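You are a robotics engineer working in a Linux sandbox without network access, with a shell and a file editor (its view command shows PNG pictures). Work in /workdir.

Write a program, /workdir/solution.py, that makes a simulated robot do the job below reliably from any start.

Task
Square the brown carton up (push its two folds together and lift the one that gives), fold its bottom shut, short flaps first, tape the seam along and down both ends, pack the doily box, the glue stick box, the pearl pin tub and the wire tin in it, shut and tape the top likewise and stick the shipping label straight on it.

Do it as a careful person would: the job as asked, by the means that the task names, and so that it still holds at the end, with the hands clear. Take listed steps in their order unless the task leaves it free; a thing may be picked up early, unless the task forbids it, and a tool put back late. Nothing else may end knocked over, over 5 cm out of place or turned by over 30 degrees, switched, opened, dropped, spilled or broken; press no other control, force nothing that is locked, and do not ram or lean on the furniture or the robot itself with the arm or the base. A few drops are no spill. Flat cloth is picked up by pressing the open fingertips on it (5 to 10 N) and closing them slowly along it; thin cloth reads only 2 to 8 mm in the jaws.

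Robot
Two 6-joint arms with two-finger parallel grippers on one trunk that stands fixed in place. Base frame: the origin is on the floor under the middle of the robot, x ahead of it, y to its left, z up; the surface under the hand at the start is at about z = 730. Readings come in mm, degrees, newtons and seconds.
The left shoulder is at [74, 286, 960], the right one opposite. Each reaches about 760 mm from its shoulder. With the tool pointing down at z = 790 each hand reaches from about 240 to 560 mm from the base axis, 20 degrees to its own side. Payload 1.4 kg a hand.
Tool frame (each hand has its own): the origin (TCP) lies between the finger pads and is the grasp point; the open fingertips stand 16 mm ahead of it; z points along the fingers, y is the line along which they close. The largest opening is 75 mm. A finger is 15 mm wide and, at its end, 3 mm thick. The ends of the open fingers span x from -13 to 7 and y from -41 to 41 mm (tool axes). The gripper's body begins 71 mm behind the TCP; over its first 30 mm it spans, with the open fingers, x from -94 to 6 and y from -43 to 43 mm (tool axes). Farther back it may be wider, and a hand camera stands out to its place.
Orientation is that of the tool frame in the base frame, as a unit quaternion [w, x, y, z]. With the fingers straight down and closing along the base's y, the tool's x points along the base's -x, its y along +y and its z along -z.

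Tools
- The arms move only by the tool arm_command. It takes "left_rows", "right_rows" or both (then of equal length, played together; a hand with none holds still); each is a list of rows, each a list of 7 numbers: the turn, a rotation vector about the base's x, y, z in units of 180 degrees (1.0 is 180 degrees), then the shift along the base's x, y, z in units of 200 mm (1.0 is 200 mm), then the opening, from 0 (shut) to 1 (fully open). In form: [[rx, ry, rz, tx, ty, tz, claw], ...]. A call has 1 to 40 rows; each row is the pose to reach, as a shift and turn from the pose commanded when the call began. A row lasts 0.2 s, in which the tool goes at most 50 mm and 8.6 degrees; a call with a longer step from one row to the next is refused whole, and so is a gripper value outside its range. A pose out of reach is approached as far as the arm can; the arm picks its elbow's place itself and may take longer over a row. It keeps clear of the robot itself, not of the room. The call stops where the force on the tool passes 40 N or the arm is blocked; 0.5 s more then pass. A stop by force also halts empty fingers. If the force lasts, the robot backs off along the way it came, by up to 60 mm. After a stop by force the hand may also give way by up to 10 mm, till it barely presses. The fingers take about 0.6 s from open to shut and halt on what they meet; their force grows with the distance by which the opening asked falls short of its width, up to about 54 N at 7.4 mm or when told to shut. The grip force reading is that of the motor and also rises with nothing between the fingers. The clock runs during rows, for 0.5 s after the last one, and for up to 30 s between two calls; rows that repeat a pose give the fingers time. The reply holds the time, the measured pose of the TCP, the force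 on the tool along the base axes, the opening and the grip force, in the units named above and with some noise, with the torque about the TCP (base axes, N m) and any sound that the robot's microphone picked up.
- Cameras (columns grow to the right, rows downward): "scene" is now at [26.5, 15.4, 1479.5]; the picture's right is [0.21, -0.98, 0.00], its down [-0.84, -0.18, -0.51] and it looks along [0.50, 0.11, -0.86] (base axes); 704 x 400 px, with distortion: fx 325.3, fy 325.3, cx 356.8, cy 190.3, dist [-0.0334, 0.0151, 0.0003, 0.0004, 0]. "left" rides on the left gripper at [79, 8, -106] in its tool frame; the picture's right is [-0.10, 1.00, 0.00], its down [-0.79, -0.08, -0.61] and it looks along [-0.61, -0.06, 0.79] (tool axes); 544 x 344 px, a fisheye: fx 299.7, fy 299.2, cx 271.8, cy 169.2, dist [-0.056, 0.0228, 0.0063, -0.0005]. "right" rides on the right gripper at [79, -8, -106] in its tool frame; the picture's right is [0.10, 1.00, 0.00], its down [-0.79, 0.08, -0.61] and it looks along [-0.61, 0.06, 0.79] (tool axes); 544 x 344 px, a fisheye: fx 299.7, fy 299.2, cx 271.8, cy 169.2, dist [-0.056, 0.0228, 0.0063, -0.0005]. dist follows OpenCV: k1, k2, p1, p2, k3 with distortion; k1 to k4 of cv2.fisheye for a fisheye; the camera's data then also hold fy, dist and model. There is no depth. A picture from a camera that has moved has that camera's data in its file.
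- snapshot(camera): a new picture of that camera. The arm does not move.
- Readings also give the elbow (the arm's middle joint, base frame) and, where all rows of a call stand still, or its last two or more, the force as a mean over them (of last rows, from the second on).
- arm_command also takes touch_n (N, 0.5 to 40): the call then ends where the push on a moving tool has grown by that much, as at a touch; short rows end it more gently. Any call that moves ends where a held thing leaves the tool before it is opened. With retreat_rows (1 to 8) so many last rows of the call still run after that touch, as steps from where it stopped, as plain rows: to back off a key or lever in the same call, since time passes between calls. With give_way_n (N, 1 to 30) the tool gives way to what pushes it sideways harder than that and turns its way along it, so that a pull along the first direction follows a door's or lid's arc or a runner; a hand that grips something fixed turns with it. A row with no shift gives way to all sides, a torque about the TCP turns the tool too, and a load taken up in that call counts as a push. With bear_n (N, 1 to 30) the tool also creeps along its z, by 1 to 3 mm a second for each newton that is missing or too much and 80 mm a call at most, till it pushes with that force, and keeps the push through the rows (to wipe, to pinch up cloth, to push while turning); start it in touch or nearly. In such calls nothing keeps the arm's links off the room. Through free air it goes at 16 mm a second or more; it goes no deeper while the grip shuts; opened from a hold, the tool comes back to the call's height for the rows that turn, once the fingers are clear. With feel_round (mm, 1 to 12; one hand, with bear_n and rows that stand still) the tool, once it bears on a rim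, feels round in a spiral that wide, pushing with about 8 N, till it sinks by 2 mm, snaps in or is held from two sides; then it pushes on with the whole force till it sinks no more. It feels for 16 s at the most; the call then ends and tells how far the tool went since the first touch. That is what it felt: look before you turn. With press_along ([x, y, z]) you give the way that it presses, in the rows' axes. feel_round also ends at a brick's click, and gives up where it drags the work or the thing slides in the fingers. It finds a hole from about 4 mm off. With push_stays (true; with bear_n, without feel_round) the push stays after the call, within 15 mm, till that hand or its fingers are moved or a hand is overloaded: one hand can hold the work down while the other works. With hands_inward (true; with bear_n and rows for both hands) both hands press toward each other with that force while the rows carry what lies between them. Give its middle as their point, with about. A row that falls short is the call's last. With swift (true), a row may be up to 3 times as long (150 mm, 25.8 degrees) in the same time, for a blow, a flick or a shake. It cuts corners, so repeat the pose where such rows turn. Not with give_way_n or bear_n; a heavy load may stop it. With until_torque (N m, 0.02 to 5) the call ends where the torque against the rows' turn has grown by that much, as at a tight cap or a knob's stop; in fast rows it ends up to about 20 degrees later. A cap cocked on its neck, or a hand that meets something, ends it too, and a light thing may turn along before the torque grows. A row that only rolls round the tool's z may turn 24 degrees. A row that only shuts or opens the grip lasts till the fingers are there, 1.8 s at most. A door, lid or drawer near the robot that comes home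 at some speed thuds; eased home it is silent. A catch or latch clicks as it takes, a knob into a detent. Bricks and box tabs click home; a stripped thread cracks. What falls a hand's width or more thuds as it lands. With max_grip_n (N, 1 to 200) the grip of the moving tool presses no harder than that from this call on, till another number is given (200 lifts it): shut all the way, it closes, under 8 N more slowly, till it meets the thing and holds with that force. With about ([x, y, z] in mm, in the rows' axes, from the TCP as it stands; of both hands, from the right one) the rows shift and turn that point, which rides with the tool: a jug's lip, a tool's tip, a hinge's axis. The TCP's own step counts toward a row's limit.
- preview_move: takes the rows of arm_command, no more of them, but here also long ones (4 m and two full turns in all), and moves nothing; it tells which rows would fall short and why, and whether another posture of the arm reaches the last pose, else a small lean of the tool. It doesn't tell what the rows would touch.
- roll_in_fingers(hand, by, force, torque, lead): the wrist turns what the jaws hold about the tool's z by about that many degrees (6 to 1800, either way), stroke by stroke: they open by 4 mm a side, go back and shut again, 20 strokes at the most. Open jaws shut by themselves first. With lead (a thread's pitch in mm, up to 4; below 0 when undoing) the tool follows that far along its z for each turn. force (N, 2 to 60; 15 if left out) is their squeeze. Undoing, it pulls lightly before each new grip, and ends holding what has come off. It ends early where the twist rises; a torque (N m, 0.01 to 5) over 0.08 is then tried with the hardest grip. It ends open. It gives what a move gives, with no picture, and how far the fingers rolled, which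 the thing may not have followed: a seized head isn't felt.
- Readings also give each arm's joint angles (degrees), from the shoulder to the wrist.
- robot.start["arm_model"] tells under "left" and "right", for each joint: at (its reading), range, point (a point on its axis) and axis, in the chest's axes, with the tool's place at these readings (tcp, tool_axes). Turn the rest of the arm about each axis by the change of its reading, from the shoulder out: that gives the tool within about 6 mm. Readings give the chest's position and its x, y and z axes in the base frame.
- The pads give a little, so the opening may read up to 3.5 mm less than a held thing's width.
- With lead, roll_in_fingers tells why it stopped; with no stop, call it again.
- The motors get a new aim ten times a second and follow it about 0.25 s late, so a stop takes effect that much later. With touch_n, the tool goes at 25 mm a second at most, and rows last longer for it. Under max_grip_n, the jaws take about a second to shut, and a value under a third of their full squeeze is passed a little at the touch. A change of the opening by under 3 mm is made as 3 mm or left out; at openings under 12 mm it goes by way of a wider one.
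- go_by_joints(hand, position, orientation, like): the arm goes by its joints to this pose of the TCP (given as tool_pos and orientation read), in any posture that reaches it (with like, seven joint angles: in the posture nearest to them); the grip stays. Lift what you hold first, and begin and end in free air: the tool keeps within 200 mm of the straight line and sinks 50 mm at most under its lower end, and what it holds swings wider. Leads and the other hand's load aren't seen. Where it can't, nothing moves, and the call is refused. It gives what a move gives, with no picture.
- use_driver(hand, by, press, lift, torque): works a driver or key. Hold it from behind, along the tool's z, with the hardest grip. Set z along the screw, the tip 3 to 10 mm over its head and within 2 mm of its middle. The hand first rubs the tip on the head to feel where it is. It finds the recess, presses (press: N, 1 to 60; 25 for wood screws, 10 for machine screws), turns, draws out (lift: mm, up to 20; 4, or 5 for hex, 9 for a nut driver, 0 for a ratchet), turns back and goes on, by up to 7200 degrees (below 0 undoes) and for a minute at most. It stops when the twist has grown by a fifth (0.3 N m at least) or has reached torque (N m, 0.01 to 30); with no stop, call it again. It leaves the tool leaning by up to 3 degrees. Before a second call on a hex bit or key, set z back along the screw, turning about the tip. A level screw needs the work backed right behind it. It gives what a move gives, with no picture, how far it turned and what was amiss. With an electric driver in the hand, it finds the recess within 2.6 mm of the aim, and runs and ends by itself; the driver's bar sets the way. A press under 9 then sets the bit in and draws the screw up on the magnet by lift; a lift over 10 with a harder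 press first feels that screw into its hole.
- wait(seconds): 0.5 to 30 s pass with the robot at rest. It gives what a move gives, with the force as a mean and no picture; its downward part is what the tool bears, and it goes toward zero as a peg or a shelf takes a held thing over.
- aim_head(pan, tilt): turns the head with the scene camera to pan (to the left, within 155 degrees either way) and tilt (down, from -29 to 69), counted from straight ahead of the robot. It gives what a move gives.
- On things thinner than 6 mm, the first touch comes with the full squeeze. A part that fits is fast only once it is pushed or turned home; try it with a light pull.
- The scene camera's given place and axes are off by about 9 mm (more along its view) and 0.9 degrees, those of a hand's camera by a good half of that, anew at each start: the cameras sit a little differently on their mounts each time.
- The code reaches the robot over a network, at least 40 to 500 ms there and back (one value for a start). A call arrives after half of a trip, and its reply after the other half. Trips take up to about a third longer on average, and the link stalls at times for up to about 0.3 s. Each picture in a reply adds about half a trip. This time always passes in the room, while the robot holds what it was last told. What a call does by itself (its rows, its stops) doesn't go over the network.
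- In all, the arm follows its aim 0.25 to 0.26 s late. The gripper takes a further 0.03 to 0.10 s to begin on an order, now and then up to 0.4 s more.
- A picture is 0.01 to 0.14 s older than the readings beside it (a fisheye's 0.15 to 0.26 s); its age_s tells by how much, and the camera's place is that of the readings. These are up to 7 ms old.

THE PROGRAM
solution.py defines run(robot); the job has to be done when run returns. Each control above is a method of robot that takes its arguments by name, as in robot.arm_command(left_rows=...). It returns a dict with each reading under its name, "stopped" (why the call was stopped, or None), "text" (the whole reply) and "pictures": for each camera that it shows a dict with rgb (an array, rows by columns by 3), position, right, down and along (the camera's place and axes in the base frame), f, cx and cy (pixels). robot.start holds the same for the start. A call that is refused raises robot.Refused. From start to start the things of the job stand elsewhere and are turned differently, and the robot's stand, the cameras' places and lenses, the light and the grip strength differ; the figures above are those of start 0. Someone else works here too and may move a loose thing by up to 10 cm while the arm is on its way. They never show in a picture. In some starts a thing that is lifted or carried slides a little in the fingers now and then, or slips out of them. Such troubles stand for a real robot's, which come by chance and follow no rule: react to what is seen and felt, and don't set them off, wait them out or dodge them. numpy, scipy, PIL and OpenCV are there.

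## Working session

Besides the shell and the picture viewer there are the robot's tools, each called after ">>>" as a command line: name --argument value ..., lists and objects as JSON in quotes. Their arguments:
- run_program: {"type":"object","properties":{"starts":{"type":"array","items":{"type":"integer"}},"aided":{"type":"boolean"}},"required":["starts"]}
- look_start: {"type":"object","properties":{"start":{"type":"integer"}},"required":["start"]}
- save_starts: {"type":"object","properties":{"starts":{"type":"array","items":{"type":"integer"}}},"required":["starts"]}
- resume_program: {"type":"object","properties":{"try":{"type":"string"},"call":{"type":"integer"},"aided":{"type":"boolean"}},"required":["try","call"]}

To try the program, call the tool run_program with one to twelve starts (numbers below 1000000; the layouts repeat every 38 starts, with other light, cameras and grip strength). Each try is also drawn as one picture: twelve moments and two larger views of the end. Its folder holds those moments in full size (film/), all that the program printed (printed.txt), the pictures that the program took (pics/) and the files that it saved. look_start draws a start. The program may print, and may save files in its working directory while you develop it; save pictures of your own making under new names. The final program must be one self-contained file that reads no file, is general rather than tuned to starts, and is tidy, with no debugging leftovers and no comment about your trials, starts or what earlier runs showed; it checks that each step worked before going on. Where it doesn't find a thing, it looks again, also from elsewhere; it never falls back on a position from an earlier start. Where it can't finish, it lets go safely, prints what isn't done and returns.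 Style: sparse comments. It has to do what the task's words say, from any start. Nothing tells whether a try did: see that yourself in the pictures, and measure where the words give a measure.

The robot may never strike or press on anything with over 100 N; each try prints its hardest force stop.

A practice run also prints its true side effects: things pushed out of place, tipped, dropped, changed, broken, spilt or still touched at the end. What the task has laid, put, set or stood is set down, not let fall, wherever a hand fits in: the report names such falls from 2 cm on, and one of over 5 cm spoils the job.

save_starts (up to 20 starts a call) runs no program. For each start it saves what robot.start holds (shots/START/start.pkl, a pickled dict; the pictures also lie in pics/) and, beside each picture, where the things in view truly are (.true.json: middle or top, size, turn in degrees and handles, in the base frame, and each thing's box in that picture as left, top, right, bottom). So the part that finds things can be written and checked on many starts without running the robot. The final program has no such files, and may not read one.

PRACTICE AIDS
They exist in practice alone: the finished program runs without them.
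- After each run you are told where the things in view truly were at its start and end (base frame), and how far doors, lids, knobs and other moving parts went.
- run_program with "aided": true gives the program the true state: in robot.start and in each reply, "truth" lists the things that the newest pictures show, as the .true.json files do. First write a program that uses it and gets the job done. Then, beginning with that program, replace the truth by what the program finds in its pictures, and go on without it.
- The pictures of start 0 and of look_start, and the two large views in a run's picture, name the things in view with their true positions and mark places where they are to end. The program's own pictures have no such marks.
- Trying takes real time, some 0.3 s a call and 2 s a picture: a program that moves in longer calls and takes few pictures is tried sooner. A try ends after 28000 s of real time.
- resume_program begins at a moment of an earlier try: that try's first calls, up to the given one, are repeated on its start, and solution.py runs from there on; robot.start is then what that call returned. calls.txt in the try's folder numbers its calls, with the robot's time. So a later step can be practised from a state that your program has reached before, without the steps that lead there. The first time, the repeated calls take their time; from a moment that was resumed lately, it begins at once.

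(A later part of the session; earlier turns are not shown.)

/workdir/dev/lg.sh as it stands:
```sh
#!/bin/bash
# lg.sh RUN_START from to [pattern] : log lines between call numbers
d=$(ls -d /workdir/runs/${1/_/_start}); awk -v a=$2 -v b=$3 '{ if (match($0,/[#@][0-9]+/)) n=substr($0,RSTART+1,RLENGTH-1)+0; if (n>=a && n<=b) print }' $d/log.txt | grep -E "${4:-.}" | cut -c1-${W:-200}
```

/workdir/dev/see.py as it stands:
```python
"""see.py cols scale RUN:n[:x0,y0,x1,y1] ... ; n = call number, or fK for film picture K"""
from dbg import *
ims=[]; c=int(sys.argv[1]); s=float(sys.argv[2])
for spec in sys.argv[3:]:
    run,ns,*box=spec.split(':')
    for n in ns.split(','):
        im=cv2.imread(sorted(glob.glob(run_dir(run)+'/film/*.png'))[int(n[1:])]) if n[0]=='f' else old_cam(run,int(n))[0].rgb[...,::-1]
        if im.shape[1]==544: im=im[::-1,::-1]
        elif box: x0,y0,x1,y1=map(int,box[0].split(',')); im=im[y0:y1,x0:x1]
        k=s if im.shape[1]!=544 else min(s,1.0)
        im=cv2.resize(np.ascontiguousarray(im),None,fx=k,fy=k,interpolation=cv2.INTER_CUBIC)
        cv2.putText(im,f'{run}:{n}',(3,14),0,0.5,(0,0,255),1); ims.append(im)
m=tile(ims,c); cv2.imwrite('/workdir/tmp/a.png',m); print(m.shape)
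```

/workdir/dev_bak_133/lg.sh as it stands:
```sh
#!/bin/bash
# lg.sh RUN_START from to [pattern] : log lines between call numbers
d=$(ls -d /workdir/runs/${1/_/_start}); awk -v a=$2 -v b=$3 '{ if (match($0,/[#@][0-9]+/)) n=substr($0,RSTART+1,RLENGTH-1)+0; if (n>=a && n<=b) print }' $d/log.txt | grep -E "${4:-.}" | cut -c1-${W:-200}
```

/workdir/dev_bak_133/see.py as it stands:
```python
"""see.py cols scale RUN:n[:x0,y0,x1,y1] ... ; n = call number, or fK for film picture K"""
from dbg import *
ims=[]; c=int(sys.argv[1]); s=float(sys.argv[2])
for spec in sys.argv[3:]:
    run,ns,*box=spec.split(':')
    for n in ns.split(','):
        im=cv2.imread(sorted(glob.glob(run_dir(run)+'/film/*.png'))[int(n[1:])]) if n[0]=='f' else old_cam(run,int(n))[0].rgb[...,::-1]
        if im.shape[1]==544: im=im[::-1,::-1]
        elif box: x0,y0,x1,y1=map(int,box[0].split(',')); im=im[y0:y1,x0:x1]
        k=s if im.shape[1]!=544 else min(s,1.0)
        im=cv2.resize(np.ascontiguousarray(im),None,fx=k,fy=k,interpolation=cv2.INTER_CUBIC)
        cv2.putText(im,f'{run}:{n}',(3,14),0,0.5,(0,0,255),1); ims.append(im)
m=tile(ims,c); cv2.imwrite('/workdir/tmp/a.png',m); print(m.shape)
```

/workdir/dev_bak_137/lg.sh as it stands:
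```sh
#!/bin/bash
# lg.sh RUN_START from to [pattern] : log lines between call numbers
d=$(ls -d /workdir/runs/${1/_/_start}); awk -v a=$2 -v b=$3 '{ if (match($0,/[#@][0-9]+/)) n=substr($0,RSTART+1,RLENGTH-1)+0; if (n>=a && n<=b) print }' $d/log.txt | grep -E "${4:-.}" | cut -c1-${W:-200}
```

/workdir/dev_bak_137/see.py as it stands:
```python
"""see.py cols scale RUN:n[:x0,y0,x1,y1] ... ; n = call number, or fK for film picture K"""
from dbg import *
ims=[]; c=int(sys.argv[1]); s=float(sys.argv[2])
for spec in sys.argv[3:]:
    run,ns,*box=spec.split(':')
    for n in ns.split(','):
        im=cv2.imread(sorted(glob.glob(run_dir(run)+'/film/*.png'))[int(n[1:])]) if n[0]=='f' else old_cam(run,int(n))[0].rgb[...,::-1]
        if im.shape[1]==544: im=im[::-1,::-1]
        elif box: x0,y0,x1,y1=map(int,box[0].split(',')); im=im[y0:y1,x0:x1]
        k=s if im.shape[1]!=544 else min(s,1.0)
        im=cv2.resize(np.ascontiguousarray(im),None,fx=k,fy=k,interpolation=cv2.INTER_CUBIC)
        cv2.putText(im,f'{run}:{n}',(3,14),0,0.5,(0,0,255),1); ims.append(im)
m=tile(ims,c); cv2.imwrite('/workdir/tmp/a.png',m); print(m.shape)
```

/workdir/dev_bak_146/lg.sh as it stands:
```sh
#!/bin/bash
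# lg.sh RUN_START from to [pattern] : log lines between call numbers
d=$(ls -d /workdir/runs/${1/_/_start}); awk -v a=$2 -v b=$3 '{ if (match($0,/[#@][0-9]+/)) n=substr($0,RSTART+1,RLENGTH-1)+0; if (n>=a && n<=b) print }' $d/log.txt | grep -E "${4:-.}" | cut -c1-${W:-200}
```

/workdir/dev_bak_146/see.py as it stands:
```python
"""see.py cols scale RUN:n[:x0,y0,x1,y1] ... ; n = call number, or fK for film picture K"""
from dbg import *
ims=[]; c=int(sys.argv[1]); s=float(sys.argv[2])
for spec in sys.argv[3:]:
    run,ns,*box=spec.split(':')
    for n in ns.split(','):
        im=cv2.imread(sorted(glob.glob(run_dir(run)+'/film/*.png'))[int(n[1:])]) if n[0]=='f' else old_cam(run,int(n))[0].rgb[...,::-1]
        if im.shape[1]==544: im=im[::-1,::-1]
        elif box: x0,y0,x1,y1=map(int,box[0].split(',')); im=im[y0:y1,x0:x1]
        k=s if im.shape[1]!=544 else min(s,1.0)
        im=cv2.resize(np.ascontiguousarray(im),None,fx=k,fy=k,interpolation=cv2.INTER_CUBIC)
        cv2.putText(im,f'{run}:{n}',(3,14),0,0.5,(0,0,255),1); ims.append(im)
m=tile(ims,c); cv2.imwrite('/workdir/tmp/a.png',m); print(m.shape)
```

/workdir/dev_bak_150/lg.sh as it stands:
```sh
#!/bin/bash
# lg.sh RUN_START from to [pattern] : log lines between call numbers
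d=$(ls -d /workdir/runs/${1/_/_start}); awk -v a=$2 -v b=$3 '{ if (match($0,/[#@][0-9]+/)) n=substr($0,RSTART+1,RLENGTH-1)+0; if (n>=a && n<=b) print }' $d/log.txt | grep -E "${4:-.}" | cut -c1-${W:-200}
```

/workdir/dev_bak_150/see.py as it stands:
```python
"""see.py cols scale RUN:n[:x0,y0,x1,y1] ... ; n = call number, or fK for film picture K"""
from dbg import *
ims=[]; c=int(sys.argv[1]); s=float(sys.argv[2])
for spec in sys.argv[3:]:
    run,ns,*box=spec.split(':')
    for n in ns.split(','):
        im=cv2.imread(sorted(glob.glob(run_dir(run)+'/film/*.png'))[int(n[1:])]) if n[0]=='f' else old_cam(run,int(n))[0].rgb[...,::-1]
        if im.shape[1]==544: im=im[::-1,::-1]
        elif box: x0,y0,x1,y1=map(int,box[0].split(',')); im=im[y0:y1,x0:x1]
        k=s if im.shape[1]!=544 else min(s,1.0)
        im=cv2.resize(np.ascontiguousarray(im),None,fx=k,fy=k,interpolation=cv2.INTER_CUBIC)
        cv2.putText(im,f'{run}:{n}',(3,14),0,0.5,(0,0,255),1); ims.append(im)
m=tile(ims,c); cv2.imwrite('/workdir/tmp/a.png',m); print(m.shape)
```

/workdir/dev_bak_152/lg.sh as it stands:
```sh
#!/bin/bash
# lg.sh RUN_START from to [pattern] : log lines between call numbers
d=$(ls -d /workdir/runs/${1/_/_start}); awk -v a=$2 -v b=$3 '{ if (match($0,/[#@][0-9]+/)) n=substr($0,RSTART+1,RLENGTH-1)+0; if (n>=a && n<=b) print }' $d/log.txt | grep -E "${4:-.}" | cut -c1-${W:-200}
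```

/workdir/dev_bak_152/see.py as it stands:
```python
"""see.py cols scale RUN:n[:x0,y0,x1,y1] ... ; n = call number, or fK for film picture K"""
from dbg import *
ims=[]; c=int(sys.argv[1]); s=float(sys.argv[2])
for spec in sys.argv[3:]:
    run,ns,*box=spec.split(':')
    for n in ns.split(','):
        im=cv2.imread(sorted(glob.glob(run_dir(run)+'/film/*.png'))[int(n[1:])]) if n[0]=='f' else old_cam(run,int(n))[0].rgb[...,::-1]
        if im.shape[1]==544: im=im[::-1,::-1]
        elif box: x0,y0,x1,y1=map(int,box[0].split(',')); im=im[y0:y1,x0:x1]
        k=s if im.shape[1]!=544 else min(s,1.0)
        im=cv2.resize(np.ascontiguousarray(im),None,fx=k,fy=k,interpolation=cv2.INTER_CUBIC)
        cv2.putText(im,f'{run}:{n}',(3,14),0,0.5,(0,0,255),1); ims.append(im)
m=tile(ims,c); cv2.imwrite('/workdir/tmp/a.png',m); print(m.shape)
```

```bash
cd /workdir/dev; grep "^==" ../runs/153_start7027/log.txt; W=190 ./lg.sh 153_7027 455 520
```

```text
== 0 finding the things call 0 t0 | c[431, -73, 732] y-81 t0 lw=2
== 1 squaring the carton up call 66 t81 | c[431, -73, 732] y-81 t0 lw=2
== 2 standing the carton up call 112 t178 | c[383, -29, 732] y-87 t0 lw=81
== 3 folding the bottom shut call 126 t206 | c[353, -100, 846] y-45 t90 lw=77
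== 4 getting the tape gun ready call 163 t278 | c[363, -112, 846] y-46 t90 bbf=50 fbf=53 ftf=2 lbf=89 lw=87 rbf=91
== 5 taping the bottom call 208 t361 | c[363, -112, 846] y-46 t90 bbf=50 fbf=53 ftf=2 lbf=89 lw=87 rbf=91
== 6 turning the carton over call 270 t495 | c[362, -115, 846] y-44 t90 bbf=90 fbf=90 ftf=2 lbf=90 lw=87 rbf=91
== 7 packing the glue stick box call 294 t548 | c[408, 47, 777] y-45 t90 bbf=90 fbf=90 lbf=90 lw=87 rbf=90
== 8 packing the doily box call 314 t585 | c[408, 47, 777] y-45 t90 bbf=90 fbf=90 lbf=90 lw=87 rbf=90 | glue -18,41,18 y-1 t0
== 9 packing the wire tin call 349 t645 | c[409, 47, 777] y-45 t90 bbf=90 fbf=90 lbf=90 lw=87 rbf=90 | doily -30,-16,23 y0 t4 | glue -19,42,18 y0 t0
== 10 packing the pearl pin tub call 384 t707 | c[409, 47, 777] y-45 t90 bbf=90 fbf=90 lbf=90 lw=87 rbf=90 | doily -30,-16,23 y0 t0 | glue -19,42,18 y0 t0 | wire -63,-12,52 y83 t0
== 11 folding the top shut call 404 t745 | c[409, 47, 777] y-45 t90 bbf=90 fbf=90 lbf=90 lw=87 rbf=90 | doily -30,-16,23 y0 t0 | glue -19,42,18 y0 t0 | pearl -10,-14,56 y79 t0 | wire -64,-12,52 y83 t0
== 12 taping the top call 463 t857 | c[487, -7, 777] y-46 t90 bbf=90 btf=53 fbf=90 ftf=50 lbf=90 ltf=89 lw=87 rbf=90 rtf=91 | doily -29,-16,23 y1 t0 | glue -18,41,18 y0 t0 | pearl -9,-12,56 y81 t0 | wire -63,-12,52 y84 t0
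  #455 fold:231<shut:307  L [418.1  13.6 889.2] F[6.5 2.6 3.2] o0.0 R [353.9 -60.2 810.4] F[-3.4 -2.2  8.8] o74.9   
  ~ fold left True 28 -11 [2.6 2.1 1.9] [6.5 2.6 3.2]
  #456 fold:231<shut:307  L [417.5  13.2 880.3] F[2.4 4.5 4.4] o0.0 R [354.4 -60.8 810.5] F[-5.  -3.4 11.2] o74.9   
  ~ fold left True 45 -10 [3.1 1.5 2. ] [2.4 4.5 4.4]
  #457 fold:231<shut:307  L [405.7   3.3 846.6] F[-1.9  3.5 15.8] o0.0 R [353.2 -62.6 808.5] F[2.2 3.3 7.3] o74.9   
  ~ fold left True 90 -6 [ 1.9 -0.3  0.1] [-1.9  3.5 15.8]
  #458 shut:308<shut_flaps:147 {'seconds': 2} L [405.5   3.3 846.5] F[-1.2  4.2 15.6] o0.0 R [353.2 -62.6 808.5] F[2.1 3.2 8. ] o74.9   
  #459 shut:310<shut_flaps:147  L [446.5  38.8 965.4] F[-0.2 -0.3 -1. ] o0.0 R [311.6 -98.9 930.7] F[ 0.3  1.  -1.3] o74.5   
  #460 shut_flaps:148<attempt:15  L [ 282.3  406.7 1004.5] F[1.4 0.6 1. ] o0.0 R [ 267.  -443.5 1001.7] F[-1.2  1.4  0.1] o74.5   
@463 carton [437.1 -55.1] -45.4 skew 90.9 [90.  90.  59.5 64.5] agree 0.69 err [-0.7  4.2] 0.6 -1.8 | c[487, -7, 777] y-46 t90 bbf=90 btf=53 fbf=90 ftf=50 lbf=90 ltf=89 lw=87 rbf=90 rtf=91 0
== 12 taping the top call 463 t857 | c[487, -7, 777] y-46 t90 bbf=90 btf=53 fbf=90 ftf=50 lbf=90 ltf=89 lw=87 rbf=90 rtf=91 | doily -29,-16,23 y1 t0 | glue -18,41,18 y0 t0 | pearl -9,-12,56 
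@464 carton [438.2 -55. ] -45.6 skew 91.1 [90.  90.  60.5 64.8] agree 0.69 err [0.5 4.2] 0.4 -1.6 | c[487, -7, 777] y-46 t90 bbf=90 btf=53 fbf=90 ftf=50 lbf=90 ltf=89 lw=87 rbf=90 rtf=91 0.1
@465 locate tape gun worth 0.85 [ 535.  -434.7   57. ] err [2.  6.3] 0.0 0.3s
@466 carton [437.5 -54.8] -45.6 skew 90.6 [90.  90.  57.8 64.2] agree 0.69 err [-0.3  4.4] 0.4 -2.1 | c[487, -7, 777] y-46 t90 bbf=90 btf=53 fbf=90 ftf=50 lbf=90 ltf=89 lw=87 rbf=90 rtf=91 0
  #467 take_gun:81<tape_seam:190  R [ 523.3 -495.9  814.8] F[ 0.2 -0.2  0.6] o71.8   
  #468 view:36<confirm:131 {'seconds': 0.5} L [ 283.7  408.2 1005.5] F[-0.5  0.4 -0.6] o0.0 R [ 522.9 -496.   814.5] F[0.3 0.2 0. ] o71.8   
@469 confirm tape gun  err [1.8 5.7] 0.0
  #470 take_gun:84<tape_seam:190 {'touch_n': 15} R [ 521.5 -497.5  759.5] F[-3.2  1.2  0.7] o54.6   
  #471 take_gun:88<tape_seam:190 {'max_grip_n': 200} R [ 522.  -497.9  759.7] F[ 1.3 -0.9  2.2] o21.8   
  #472 take_gun:95<tape_seam:190  R [ 525.4 -497.4  832.9] F[-0.1  1.  -4.9] o21.8   
  #473 tape:173<tape_seam:191  R [ 525.4 -496.2  902.9] F[ 0.6  0.1 -4.3] o21.8   
  #474 tape:174<tape_seam:191  L [385.6 -16.4 980.2] F[-2.6  2.3 -0.6] o56.6   
@475 expect [0.8 0.4 0.5] c[487, -7, 777] y-46 t90 bbf=90 btf=53 fbf=90 ftf=50 lbf=90 ltf=89 lw=87 rbf=90 rtf=91
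  #476 tape:177<tape_seam:191  L [390.2 -12.2 908.3] F[ 2.3 -1.7  0.7] o70.6   
  #477 tape:178<tape_seam:191  L [378.6  -9.2 846. ] F[-0.1  0.6 12.6] o55.4   
  #478 bear:60<tape:179 {'seconds': 0.5} L [378.5  -9.1 845.9] F[ 0.2  0.7 12.4] o55.4 R [ 525.7 -496.5  903.7] F[ 1.1 -0.3 -4.3] o21.8   
  #479 bear:64<tape:179  L [378.5  -9.1 845.1] F[-3.2  2.5 18.3] o55.4   
  #480 bear:60<tape:179 {'seconds': 0.5} L [378.5  -9.1 845. ] F[-1.9  3.2 18. ] o55.4 R [ 525.7 -496.6  903.8] F[ 1.2  0.2 -4.6] o21.8   
  #481 tape:180<tape_seam:191  R [ 584.6 -215.8  968.2] F[ 1.2 -0.6 -3.1] o21.8   
  #482 HEARD rip draw:170<tape:181
  #482 draw:170<tape:181  L [379.9 -11.1 846.7] F[-5.   5.1 17.9] o55.4 R [ 560.5 -184.5  976.1] F[ 7.8 -5.2  0.4] o21.8   
  ~ wall [107.4   7.3 -35.8] 9.171786972083304
  #483 HEARD rip draw:170<tape:184
  #483 draw:170<tape:184  L [378.6  -9.8 844.5] F[-4.   3.8 19.8] o55.4 R [ 524.5 -151.1 1042.9] F[ 3.7  0.  -3.3] o21.8   
  #484 draw:170<tape:186  L [378.2 -10.1 844.5] F[-4.1  3.9 22.2] o55.4 R [ 491.8 -129.4 1018.2] F[ 1.2 -2.4 -5. ] o21.8   
  ~ top [ 97.5 -23.5  -6.8] [ 1.2 -2.4 -5. ]
  #485 HEARD snap, rip draw:170<tape:186
  #485 draw:170<tape:186  L [378.2 -10.1 844.5] F[-4.2  3.6 21.1] o55.4 R [ 485.  -122.1 1022.9] F[ 3.1 -2.8 -2. ] o21.8   
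  ~ top [ 94.6 -22.2  -1.8] [ 3.1 -2.8 -2. ]
  #486 draw:170<tape:190  L [378.3 -10.  844.5] F[-3.3  4.8 21.5] o55.4 R [ 458.5  -98.4 1025.1] F[ 9.1 -4.9 -3.2] o22.2   
  #487 HEARD snap tape:194<tape_seam:191
  #487 tape:194<tape_seam:191  L [439.8  27.2 885.1] F[-2.9  0.7  0.7] o0.0   
  #488 tape:195<tape_seam:191  L [449.7  33.1 839.1] F[ 2.7  2.3 18.5] o0.0   
  #489 bear:60<tape:196 {'seconds': 0.5} L [449.7  33.  839.1] F[ 2.   3.2 19. ] o0.0 R [ 435.5  -76.7 1011.8] F[ 0.3 -1.2 -3.8] o21.8   
  #490 bear:64<tape:196  L [449.7  33.  839.1] F[ 1.4  2.9 18.8] o0.0   
  #491 bear:60<tape:196 {'seconds': 0.5} L [449.7  33.  839.1] F[ 1.6  3.4 19.4] o0.0 R [ 435.5  -76.7 1011.8] F[-0.7 -0.4 -4.4] o21.8   
  #492 bear:64<tape:196  L [449.6  32.7 839.4] F[ 2.4  3.  18.4] o0.0   
  #493 bear:60<tape:196 {'seconds': 0.5} L [449.6  32.7 839.4] F[ 2.   3.2 18.4] o0.0 R [ 435.5  -76.7 1011.8] F[ 0.2 -0.6 -2.9] o21.8   
  #494 draw:170<tape:197  L [435.9  51.2 814.9] F[0.4 0.3 1.8] o0.0 R [ 315.5   51.6 1001.7] F[-0.5 -4.3 -4. ] o21.8   
  #495 draw:170<tape:199  L [435.5  51.3 814.4] F[-0.5  0.6  0. ] o0.0 R [253.4 125.1 950.3] F[1.9 1.  1.5] o21.8   
  #496 draw:170<tape:201  L [422.   58.1 808.7] F[-2.2  0.6 -0.6] o0.0 R [263.3 102.1 939.4] F[-0.4 -0.4 -1.9] o21.8   
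  #497 draw:170<tape:202  L [422.   58.1 808.7] F[0.  0.2 0. ] o0.0 R [264.9  97.7 919.5] F[ 1.2 -0.1 -0.6] o21.8   
  ~ left wall [-71.5 -30.2 -19.2] 0.9106996214174451 -8.0
  #498 draw:170<tape:206  L [423.5  57.5 809.1] F[-0.8  0.1  0. ] o0.0 R [276.5  88.6 932.5] F[ 0.8 -0.2 -5.1] o21.8   
  #499 draw:170<tape:206  L [423.6  57.5 809.1] F[-0.4  0.5 -0.3] o0.0 R [287.3  80.2 942. ] F[ 0.6 -0.6 -5. ] o21.8   
  #500 draw:170<tape:206  L [423.6  57.5 809.1] F[ 0.3  0.2 -0.1] o0.0 R [300.2  68.9 950.6] F[-0.6  1.2 -2.6] o21.8   
  #501 draw:170<tape:206  L [423.7  57.4 809.2] F[ 0.1 -0.6 -0.4] o0.0 R [314.6  55.  959.6] F[ 0.8  2.  -5.7] o21.8   
  #502 draw:170<tape:207  L [435.4  53.  812.9] F[ 1.9 -0.3 -0.6] o0.0 R [291.6  88.5 967.7] F[ 0.5 -2.1  0. ] o21.8   
  #503 tape:209<tape_seam:191  L [476.7  91.8 908.2] F[-4.4  0.1 -0.9] o0.0   
  #504 tape:210<tape_seam:191  L [ 284.9  407.3 1007.3] F[0.8 0.3 0.9] o0.0   
  #506 tape:211<tape_seam:191  R [ 592.7 -225.9 1094.8] F[-4.2  0.7 -6. ] o21.8   
  #507 park_gun:182<tape_seam:192  R [ 515.4 -498.5  963.4] F[-5.2  3.7 -5.4] o21.8   
  #508 lay_gun:135<park_gun:183  R [ 516.1 -499.9  785.9] F[-2.6  1.5 -2.4] o21.8   
  #509 lay_gun:136<park_gun:183 {'touch_n': 15} R [ 515.4 -499.4  764.2] F[ 1.1 -1.2 -3.4] o21.8   
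  #510 lay_gun:139<park_gun:183  R [ 514.8 -501.   762.4] F[-3.2  3.  -0.9] o21.8   
  #511 lay_gun:140<park_gun:183 {'max_grip_n': 200} R [ 514.3 -500.3  762.6] F[ 1.8 -1.8 -0.6] o55.0   
  #512 lay_gun:141<park_gun:183  R [ 514.6 -499.5  852. ] F[ 2.2 -1.5 -1.1] o55.0   
  #513 tape_seam:193<attempt:15  R [ 269.3 -444.2 1000.6] F[ 2.1 -1.8  1.1] o55.0   
@515 carton [820.2 -10.4] -80.6 skew 81.8 [90.  90.  89.2 90. ] agree 0.00 err [ 546.9 -152.8] -18.6 -11.0 | c[335, 179, 777] y-62 t90 bbf=90 btf=53 fbf=90 ftf=52 lbf=90 ltf=89 lw=87 rbf=90 
@515 carton [ 591.9 -425.2] -43.1 skew 95.2 [90.  90.  91.2 90. ] agree 0.00 err [ 318.6 -567.6] 18.9 2.5 | c[335, 179, 777] y-62 t90 bbf=90 btf=53 fbf=90 ftf=52 lbf=90 ltf=89 lw=87 rbf=90 r
!! #515 Upset the carton doesn't stand as it should standing:71<tape_seam:194
  #516 withdraw:26<attempt:18 {'seconds': 1.5} L [ 283.1  408.5 1005.6] F[ 1.  -0.3  0.4] o0.0 R [ 269.3 -444.8  999.9] F[0.1 0.8 1.4] o55.0   
  #517 withdraw:37<attempt:18 {'max_grip_n': 200} L [ 283.1  408.3 1005.6] F[-0.5  0.5  0.3] o12.1 R [ 269.3 -444.8  999.7] F[-0.5  0.6  0.1] o66.7   
  #518 withdraw:38<attempt:18  L [ 283.1  408.4 1005.6] F[0.6 0.3 0.3] o12.1 R [ 269.3 -444.8  999.7] F[-0.9  1.1 -1.1] o66.7   
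@519 carton [856.9 -22.9] -90.3 skew 94.9 [90.  90.  91.2 90. ] agree 0.00 err [ 583.6 -165.2] -28.3 2.2 | c[335, 179, 777] y-62 t90 bbf=90 btf=53 fbf=90 ftf=52 lbf=90 ltf=89 lw=87 rbf=90 rt
@519 carton [ 591.9 -425.3] -43.1 skew 95.2 [90.  90.  91.2 90. ] agree 0.00 err [ 318.6 -567.7] 18.9 2.5 | c[335, 179, 777] y-62 t90 bbf=90 btf=53 fbf=90 ftf=52 lbf=90 ltf=89 lw=87 rbf=90 r
!! #519 Upset the carton doesn't stand as it should standing:71<tape_seam:186
  #520 withdraw:26<attempt:18 {'seconds': 1.5} L [ 283.1  408.4 1005.6] F[0.  0.1 0.1] o12.1 R [ 269.4 -444.8  999.8] F[-0.2  0.3 -0.1] o66.7   
```

```bash
cd /workdir/runs; for d in 15[23]_start*; do echo -n "$d "; grep -E "^  ~ (wall|top|left wall)" $d/log.txt | tail -4 | cut -c5-60 | tr '\n' '|'; echo; done; ls 153_start7027/film; cat 153_start7027/calls.txt | sed -n '478,500p' | cut -c1-150
```

```text
152_start7012 left wall [-109.6   -4.1  -49.5] -5.375299351624341 -2.4|wall [103.8  -1.8 -41.8] 6.612203027479468|top [71.8 -6.4  6.6] [ 1.1 -0.3  5. ]|left wall [-114.8   -1.   -43.4] -7.2110988921676284 -3.|
152_start7013 left wall [-112.1   -5.2  -53.3] -5.947901083377387 -4.4|wall [101.9  -0.9 -41.4] 9.229111029292064|top [68.7 -7.5  5.1] [1.3 0.4 5.1]|left wall [-112.7   -6.   -43.9] -5.740693437355101 -4.8|
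152_start7014 left wall [-110.7   -5.8  -51.8] -4.980131985385335 -2.8|wall [102.   -0.8 -42.2] 6.115103969644273|top [70.3 -4.7  6.5] [ 1.3 -1.6  5.2]|left wall [-114.2   -3.5  -43.6] -5.070648270967811 -3.5|
152_start7015 left wall [-113.5   -2.7  -52. ] -6.544909862690573 -2.4|wall [105.6  -0.6 -43.1] 5.904698639093698|top [74.7 -5.5  7.2] [-0.4 -0.9  4.3]|left wall [-114.2   -2.7  -41.9] -6.010450384437845 -1.8|
152_start7016 left wall [-112.5   -4.4  -53.8] -5.0891054236740505 -3.|wall [103.5  -0.7 -42.4] 9.113863847002293|top [71.9 -7.6  5.4] [ 0.  -0.1  3. ]|left wall [-112.4   -5.2  -44.2] -5.882526462684471 -4.7|
152_start7017 left wall [-111.5   -3.7  -52.4] -5.306322600667016 -4.0|wall [103.7  -1.7 -41.1] 6.392426359796905|top [72.1 -5.2  5.9] [-1.1 -0.6  3.4]|left wall [-111.2   -4.8  -43. ] -6.076293897918022 -3.9|
152_start7018 left wall [-109.9   -4.6  -51.5] -6.2526059682719515 -3.|wall [106.8  -0.7 -42.7] 9.123891637540893|top [75.3 -5.4  4.8] [ 1.3 -0.4  5.2]|left wall [-108.8   -6.   -41.8] -5.218515003189045 -4.1|
152_start7019 left wall [-112.4   -3.2  -52.2] -6.018922109494513 -2.8|wall [103.2   0.9 -41.4] 8.635862355108438|top [71.2 -6.8  4.4] [ 0.4 -0.7  4. ]|left wall [-111.9   -4.6  -45.4] -6.369337363068478 -4.9|
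152_start7020 left wall [-114.6   -3.6  -52.9] -6.372309190438285 -2.9|wall [103.    0.6 -42.5] 6.502464149385481|top [72.5 -5.8  6.4] [ 0.9 -0.2  4.4]|left wall [-114.4   -3.7  -43.1] -6.234771974631102 -3.1|
152_start7021 
152_start7033 
152_start7044 left wall [-113.5   -5.   -55. ] -5.305127855234631 -3.6|wall [102.8  -1.9 -42.2] 7.848340667847234|top [70.7 -7.4  4.7] [0.6 0.3 4.1]|left wall [-112.8   -6.7  -46.2] -5.446647309993293 -4.5|
153_start7021 left wall [-116.5   -1.3  -55.3] -6.073950550433615 -3.1|wall [102.8  -1.1 -42.8] 8.49583257426969|top [71.9 -5.1  6.8] [0.5 0.1 5.3]|left wall [-115.7   -3.1  -46.2] -5.298286897382234 -3.3|
153_start7022 left wall [-113.1   -6.2  -55. ] -7.641217640288085 -2.8|wall [105.5   0.6 -41.7] 9.86653129811982|top [76.6  0.3 10.9] [0.5 0.3 6. ]|left wall [-116.1   -4.5  -42.3] -5.817260623621107 0.49|
153_start7023 left wall [-113.    -3.   -52.3] -6.008537429569649 -1.9|wall [105.9   1.3 -42.2] 8.635965416998802|top [73.9 -6.1  5.7] [-0.9 -1.4  1.5]|left wall [-112.    -4.4  -45. ] -6.187866235108795 -3.1|
153_start7024 left wall [-113.9   -1.6  -52.5] -6.333365258384394 -3.2|wall [104.2  -0.7 -42.2] 8.896316854365496|top [72.4 -6.9  5.9] [0.9 0.1 4.9]|left wall [-114.3   -2.9  -43.9] -6.9838149030319965 -3.|
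153_start7025 left wall [-114.7   -1.3  -53.3] -6.73032892148205 -3.26|wall [103.8  -0.1 -41.3] 9.476151803826697|top [73.7 -7.1  5.3] [-0.4 -0.5  3.9]|left wall [-113.5   -1.8  -43.7] -5.910069626944798 -3.8|
153_start7026 left wall [-111.9   -4.   -51.7] -5.796474327789619 -2.9|wall [105.2   0.4 -42.3] 8.776429052813032|top [73.5 -7.   5.6] [0.8 0.  3.4]|left wall [-112.1   -4.8  -43.8] -5.932066085594338 -3.5|
153_start7027 wall [107.4   7.3 -35.8] 9.171786972083304|top [ 97.5 -23.5  -6.8] [ 1.2 -2.4 -5. ]|top [ 94.6 -22.2  -1.8] [ 3.1 -2.8 -2. ]|left wall [-71.5 -30.2 -19.2] 0.9106996214174451 -8.0|
153_start7028 
153_start7029 left wall [-112.9   -5.2  -53.4] -6.150456288365839 -3.7|wall [103.2  -1.2 -44.1] 9.480561134300475|top [71.9 -4.6  6.9] [1.2 0.4 5.4]|left wall [-113.7   -4.6  -45.2] -7.214056399168811 -3.8|
153_start7030 left wall [-114.5   -1.8  -53.1] -6.1389705358585465 -3.|wall [102.6  -1.  -42.1] 7.2201149063452785|top [70.7 -5.7  7.4] [ 1.5 -1.1  3.9]|left wall [-115.5   -3.   -42.9] -6.839858573130974 -2.9|
153_start7031 left wall [-114.1   -4.2  -54.3] -5.445167136441807 -3.4|wall [102.6  -0.1 -41.1] 8.971625842285585|top [69.2 -6.4  6. ] [ 1.  -0.1  5.5]|left wall [-114.5   -3.8  -44.9] -7.053836815402795 -3.8|
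153_start7033 left wall [-110.4   -3.5  -54.4] -6.519822473896892 -3.0|wall [106.8   1.4 -42.9] 9.259048869751778|top [75.4 -8.9  3.6] [ 0.8 -0.1  3.2]|left wall [-110.5   -5.2  -44.2] -6.553312162118981 -3.4|
00_0s.png
01_104s.png
02_309s.png
03_476s.png
04_609s.png
05_671s.png
06_770s.png
07_858s.png
08_975s.png
09_990s.png
10_1012s.png
11_1027s.png
478 882.9 s wait
479 883.8 s arm_command
480 885.0 s wait
481 891.6 s arm_command
482 894.7 s arm_command
483 899.1 s arm_command
484 902.5 s arm_command
485 906.3 s arm_command
486 908.6 s arm_command
487 912.6 s arm_command
488 915.5 s arm_command
489 916.7 s wait
490 917.7 s arm_command
491 918.9 s wait
492 920.0 s arm_command
493 921.2 s wait
494 927.1 s arm_command
495 932.6 s arm_command
496 934.4 s arm_command
497 936.0 s arm_command
498 937.5 s arm_command
499 939.0 s arm_command
500 940.3 s arm_command
```

```bash
cd /workdir/dev; grep "^== 12" ../runs/153_start7026/log.txt | cut -c1-100;  n=$(grep "^== 12" ../runs/153_start7026/log.txt | sed 's/.*call \([0-9]*\).*/\1/'); W=150 ./lg.sh 153_7026 $((n+3)) $((n+30)); ls ../runs/153_start7027/pics | tail -40 | head -24
```

```text
== 12 taping the top call 439 t898 | c[478, 1, 777] y-46 t90 bbf=90 btf=53 fbf=90 ftf=50 lbf=90 ltf=
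@442 carton [434.1 -51.9] -45.5 skew 91.4 [90.  90.  55.5 61.2] agree 0.71 err [ 5.3 -0.7] 0.5 -1.3 | c[478, 1, 777] y-46 t90 bbf=90 btf=53 fbf=90 ftf
  #443 take_gun:81<tape_seam:190  R [ 423.2 -453.4  820.1] F[-0.4 -0.1  0.4] o71.6   
  #444 view:36<confirm:131 {'seconds': 0.5} L [ 278.8  411.2 1001.7] F[-0.6 -0.2 -0.4] o0.0 R [ 423.  -453.2  820.1] F[0.1 0.2 1.4] o71.6   
@445 confirm tape gun  err [ 4.7 -1.3] 0.0
  #446 take_gun:84<tape_seam:190 {'touch_n': 15} R [ 425.1 -454.4  765.7] F[-0.4  0.4  0.8] o54.6   
  #447 take_gun:88<tape_seam:190 {'max_grip_n': 200} R [ 424.4 -453.8  764.8] F[-1.4  1.5 -0.3] o21.7   
  #448 take_gun:95<tape_seam:190  R [ 425.9 -453.   837.8] F[ 0.8 -0.5 -4.4] o21.7   
  #449 tape:173<tape_seam:191  R [ 426.2 -450.5  909.4] F[ 0.2 -0.8 -5.3] o21.7   
  #450 tape:174<tape_seam:191  L [379.4  -4.5 974.7] F[-2.6  2.3  0. ] o55.8   
@451 expect [0.8 0.4 0.3] c[478, 1, 777] y-46 t90 bbf=90 btf=53 fbf=90 ftf=50 lbf=90 ltf=89 lw=87 rbf=90 rtf=90
  #452 tape:177<tape_seam:191  L [382.   -0.7 901.7] F[ 1.4 -0.4  0.4] o71.0   
  #453 tape:178<tape_seam:191  L [372.6   2.7 840.6] F[-0.6  0.4 12.1] o54.2   
  #454 bear:60<tape:179 {'seconds': 0.5} L [372.4   2.5 840.6] F[ 0.1 -0.4 12.2] o54.6 R [ 426.5 -450.6  909.7] F[ 0.4 -0.7 -3.7] o21.7   
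  #455 bear:64<tape:179  L [372.1   2.5 839.5] F[-1.6  2.  18.4] o54.6   
  #456 bear:60<tape:179 {'seconds': 0.5} L [372.1   2.5 839.5] F[-2.8  2.1 17.1] o54.6 R [ 426.5 -450.6  909.8] F[ 0.4 -0.5 -5.2] o21.7   
  #457 tape:180<tape_seam:191  R [ 578.8 -211.1  971.4] F[-2.6  0.  -3. ] o21.7   
  #458 HEARD rip, rip draw:170<tape:181
  #458 draw:170<tape:181  L [373.5   0.5 841.2] F[-6.6  5.4 17.5] o54.6 R [ 551.2 -180.8  969.4] F[ 5.5 -6.9 -4.4] o21.7   
  ~ wall [105.2   0.4 -42.3] 8.776429052813032
  #459 HEARD rip draw:170<tape:184
  #459 draw:170<tape:184  L [371.8   1.6 839.8] F[-3.3  3.4 19.2] o54.6 R [ 513.8 -142.5 1040.9] F[-3.8 -0.8 -4.5] o21.7   
  #460 HEARD rip draw:170<tape:186
  #460 draw:170<tape:186  L [371.9   1.6 839.8] F[-2.7  2.2 18.1] o54.6 R [ 481.8 -110.6 1031. ] F[0.8 0.  3.4] o21.7   
  ~ top [73.5 -7.   5.6] [0.8 0.  3.4]
  #461 HEARD rip, rip draw:170<tape:190
  #461 draw:170<tape:190  L [371.9   1.6 839.8] F[-2.8  3.3 20.1] o54.6 R [ 436.8  -62.8 1031.3] F[ 1.9 -1.1  1.8] o21.7   
  #462 tape:194<tape_seam:191  L [432.2  38.5 881.8] F[-1.8 -0.1 -0.7] o0.0   
  #463 tape:195<tape_seam:191  L [430.1  43.1 835.1] F[-1.5  2.5 21. ] o0.0   
  #464 bear:60<tape:196 {'seconds': 0.5} L [430.   43.  835.1] F[-0.7  2.8 20.6] o0.0 R [ 436.4  -62.5 1031.3] F[ 1.7 -0.1  3.8] o21.7   
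  #465 bear:64<tape:196  L [430.1  43.  835.4] F[-1.4  2.4 17.5] o0.0   
  #466 bear:60<tape:196 {'seconds': 0.5} L [430.1  43.  835.4] F[-0.2  1.8 18.4] o0.0 R [ 436.4  -62.5 1031.3] F[ 1.6 -0.5  2.4] o21.7   
  #467 HEARD rip, rip, rip draw:170<tape:197
  #467 draw:170<tape:197  L [430.1  43.  835.4] F[-0.1  2.2 17.8] o0.0 R [ 316.4   62.3 1016. ] F[-1.5 -2.3  2.1] o21.7   
  #468 HEARD rip draw:170<tape:199
  #468 draw:170<tape:199  L [430.1  42.9 835.5] F[-1.   1.4 18.4] o0.0 R [247.  141.1 942. ] F[ 0.2 -2.4 -2.4] o21.7   
  #469 HEARD rip draw:170<tape:201
  #469 draw:170<tape:201  L [428.4  43.3 835. ] F[ 1.6  1.1 18.1] o0.0 R [253.2 130.1 941.2] F[-5.5  1.5 -4. ] o21.7   
449_scene.json
449_scene.png
451_scene.json
451_scene.png
460_scene.json
460_scene.png
462_scene.json
462_scene.png
497_scene.json
497_scene.png
498_scene.json
498_scene.png
499_scene.json
499_scene.png
500_scene.json
500_scene.png
503_right.json
503_right.png
509_scene.json
509_scene.png
550_scene.json
550_scene.png
554_scene.json
554_scene.png
```

```bash
cd /workdir/dev; python3 see.py 2 1.2 153_7027:466,475,515,f7
```

```text
(960, 1690, 3)
```

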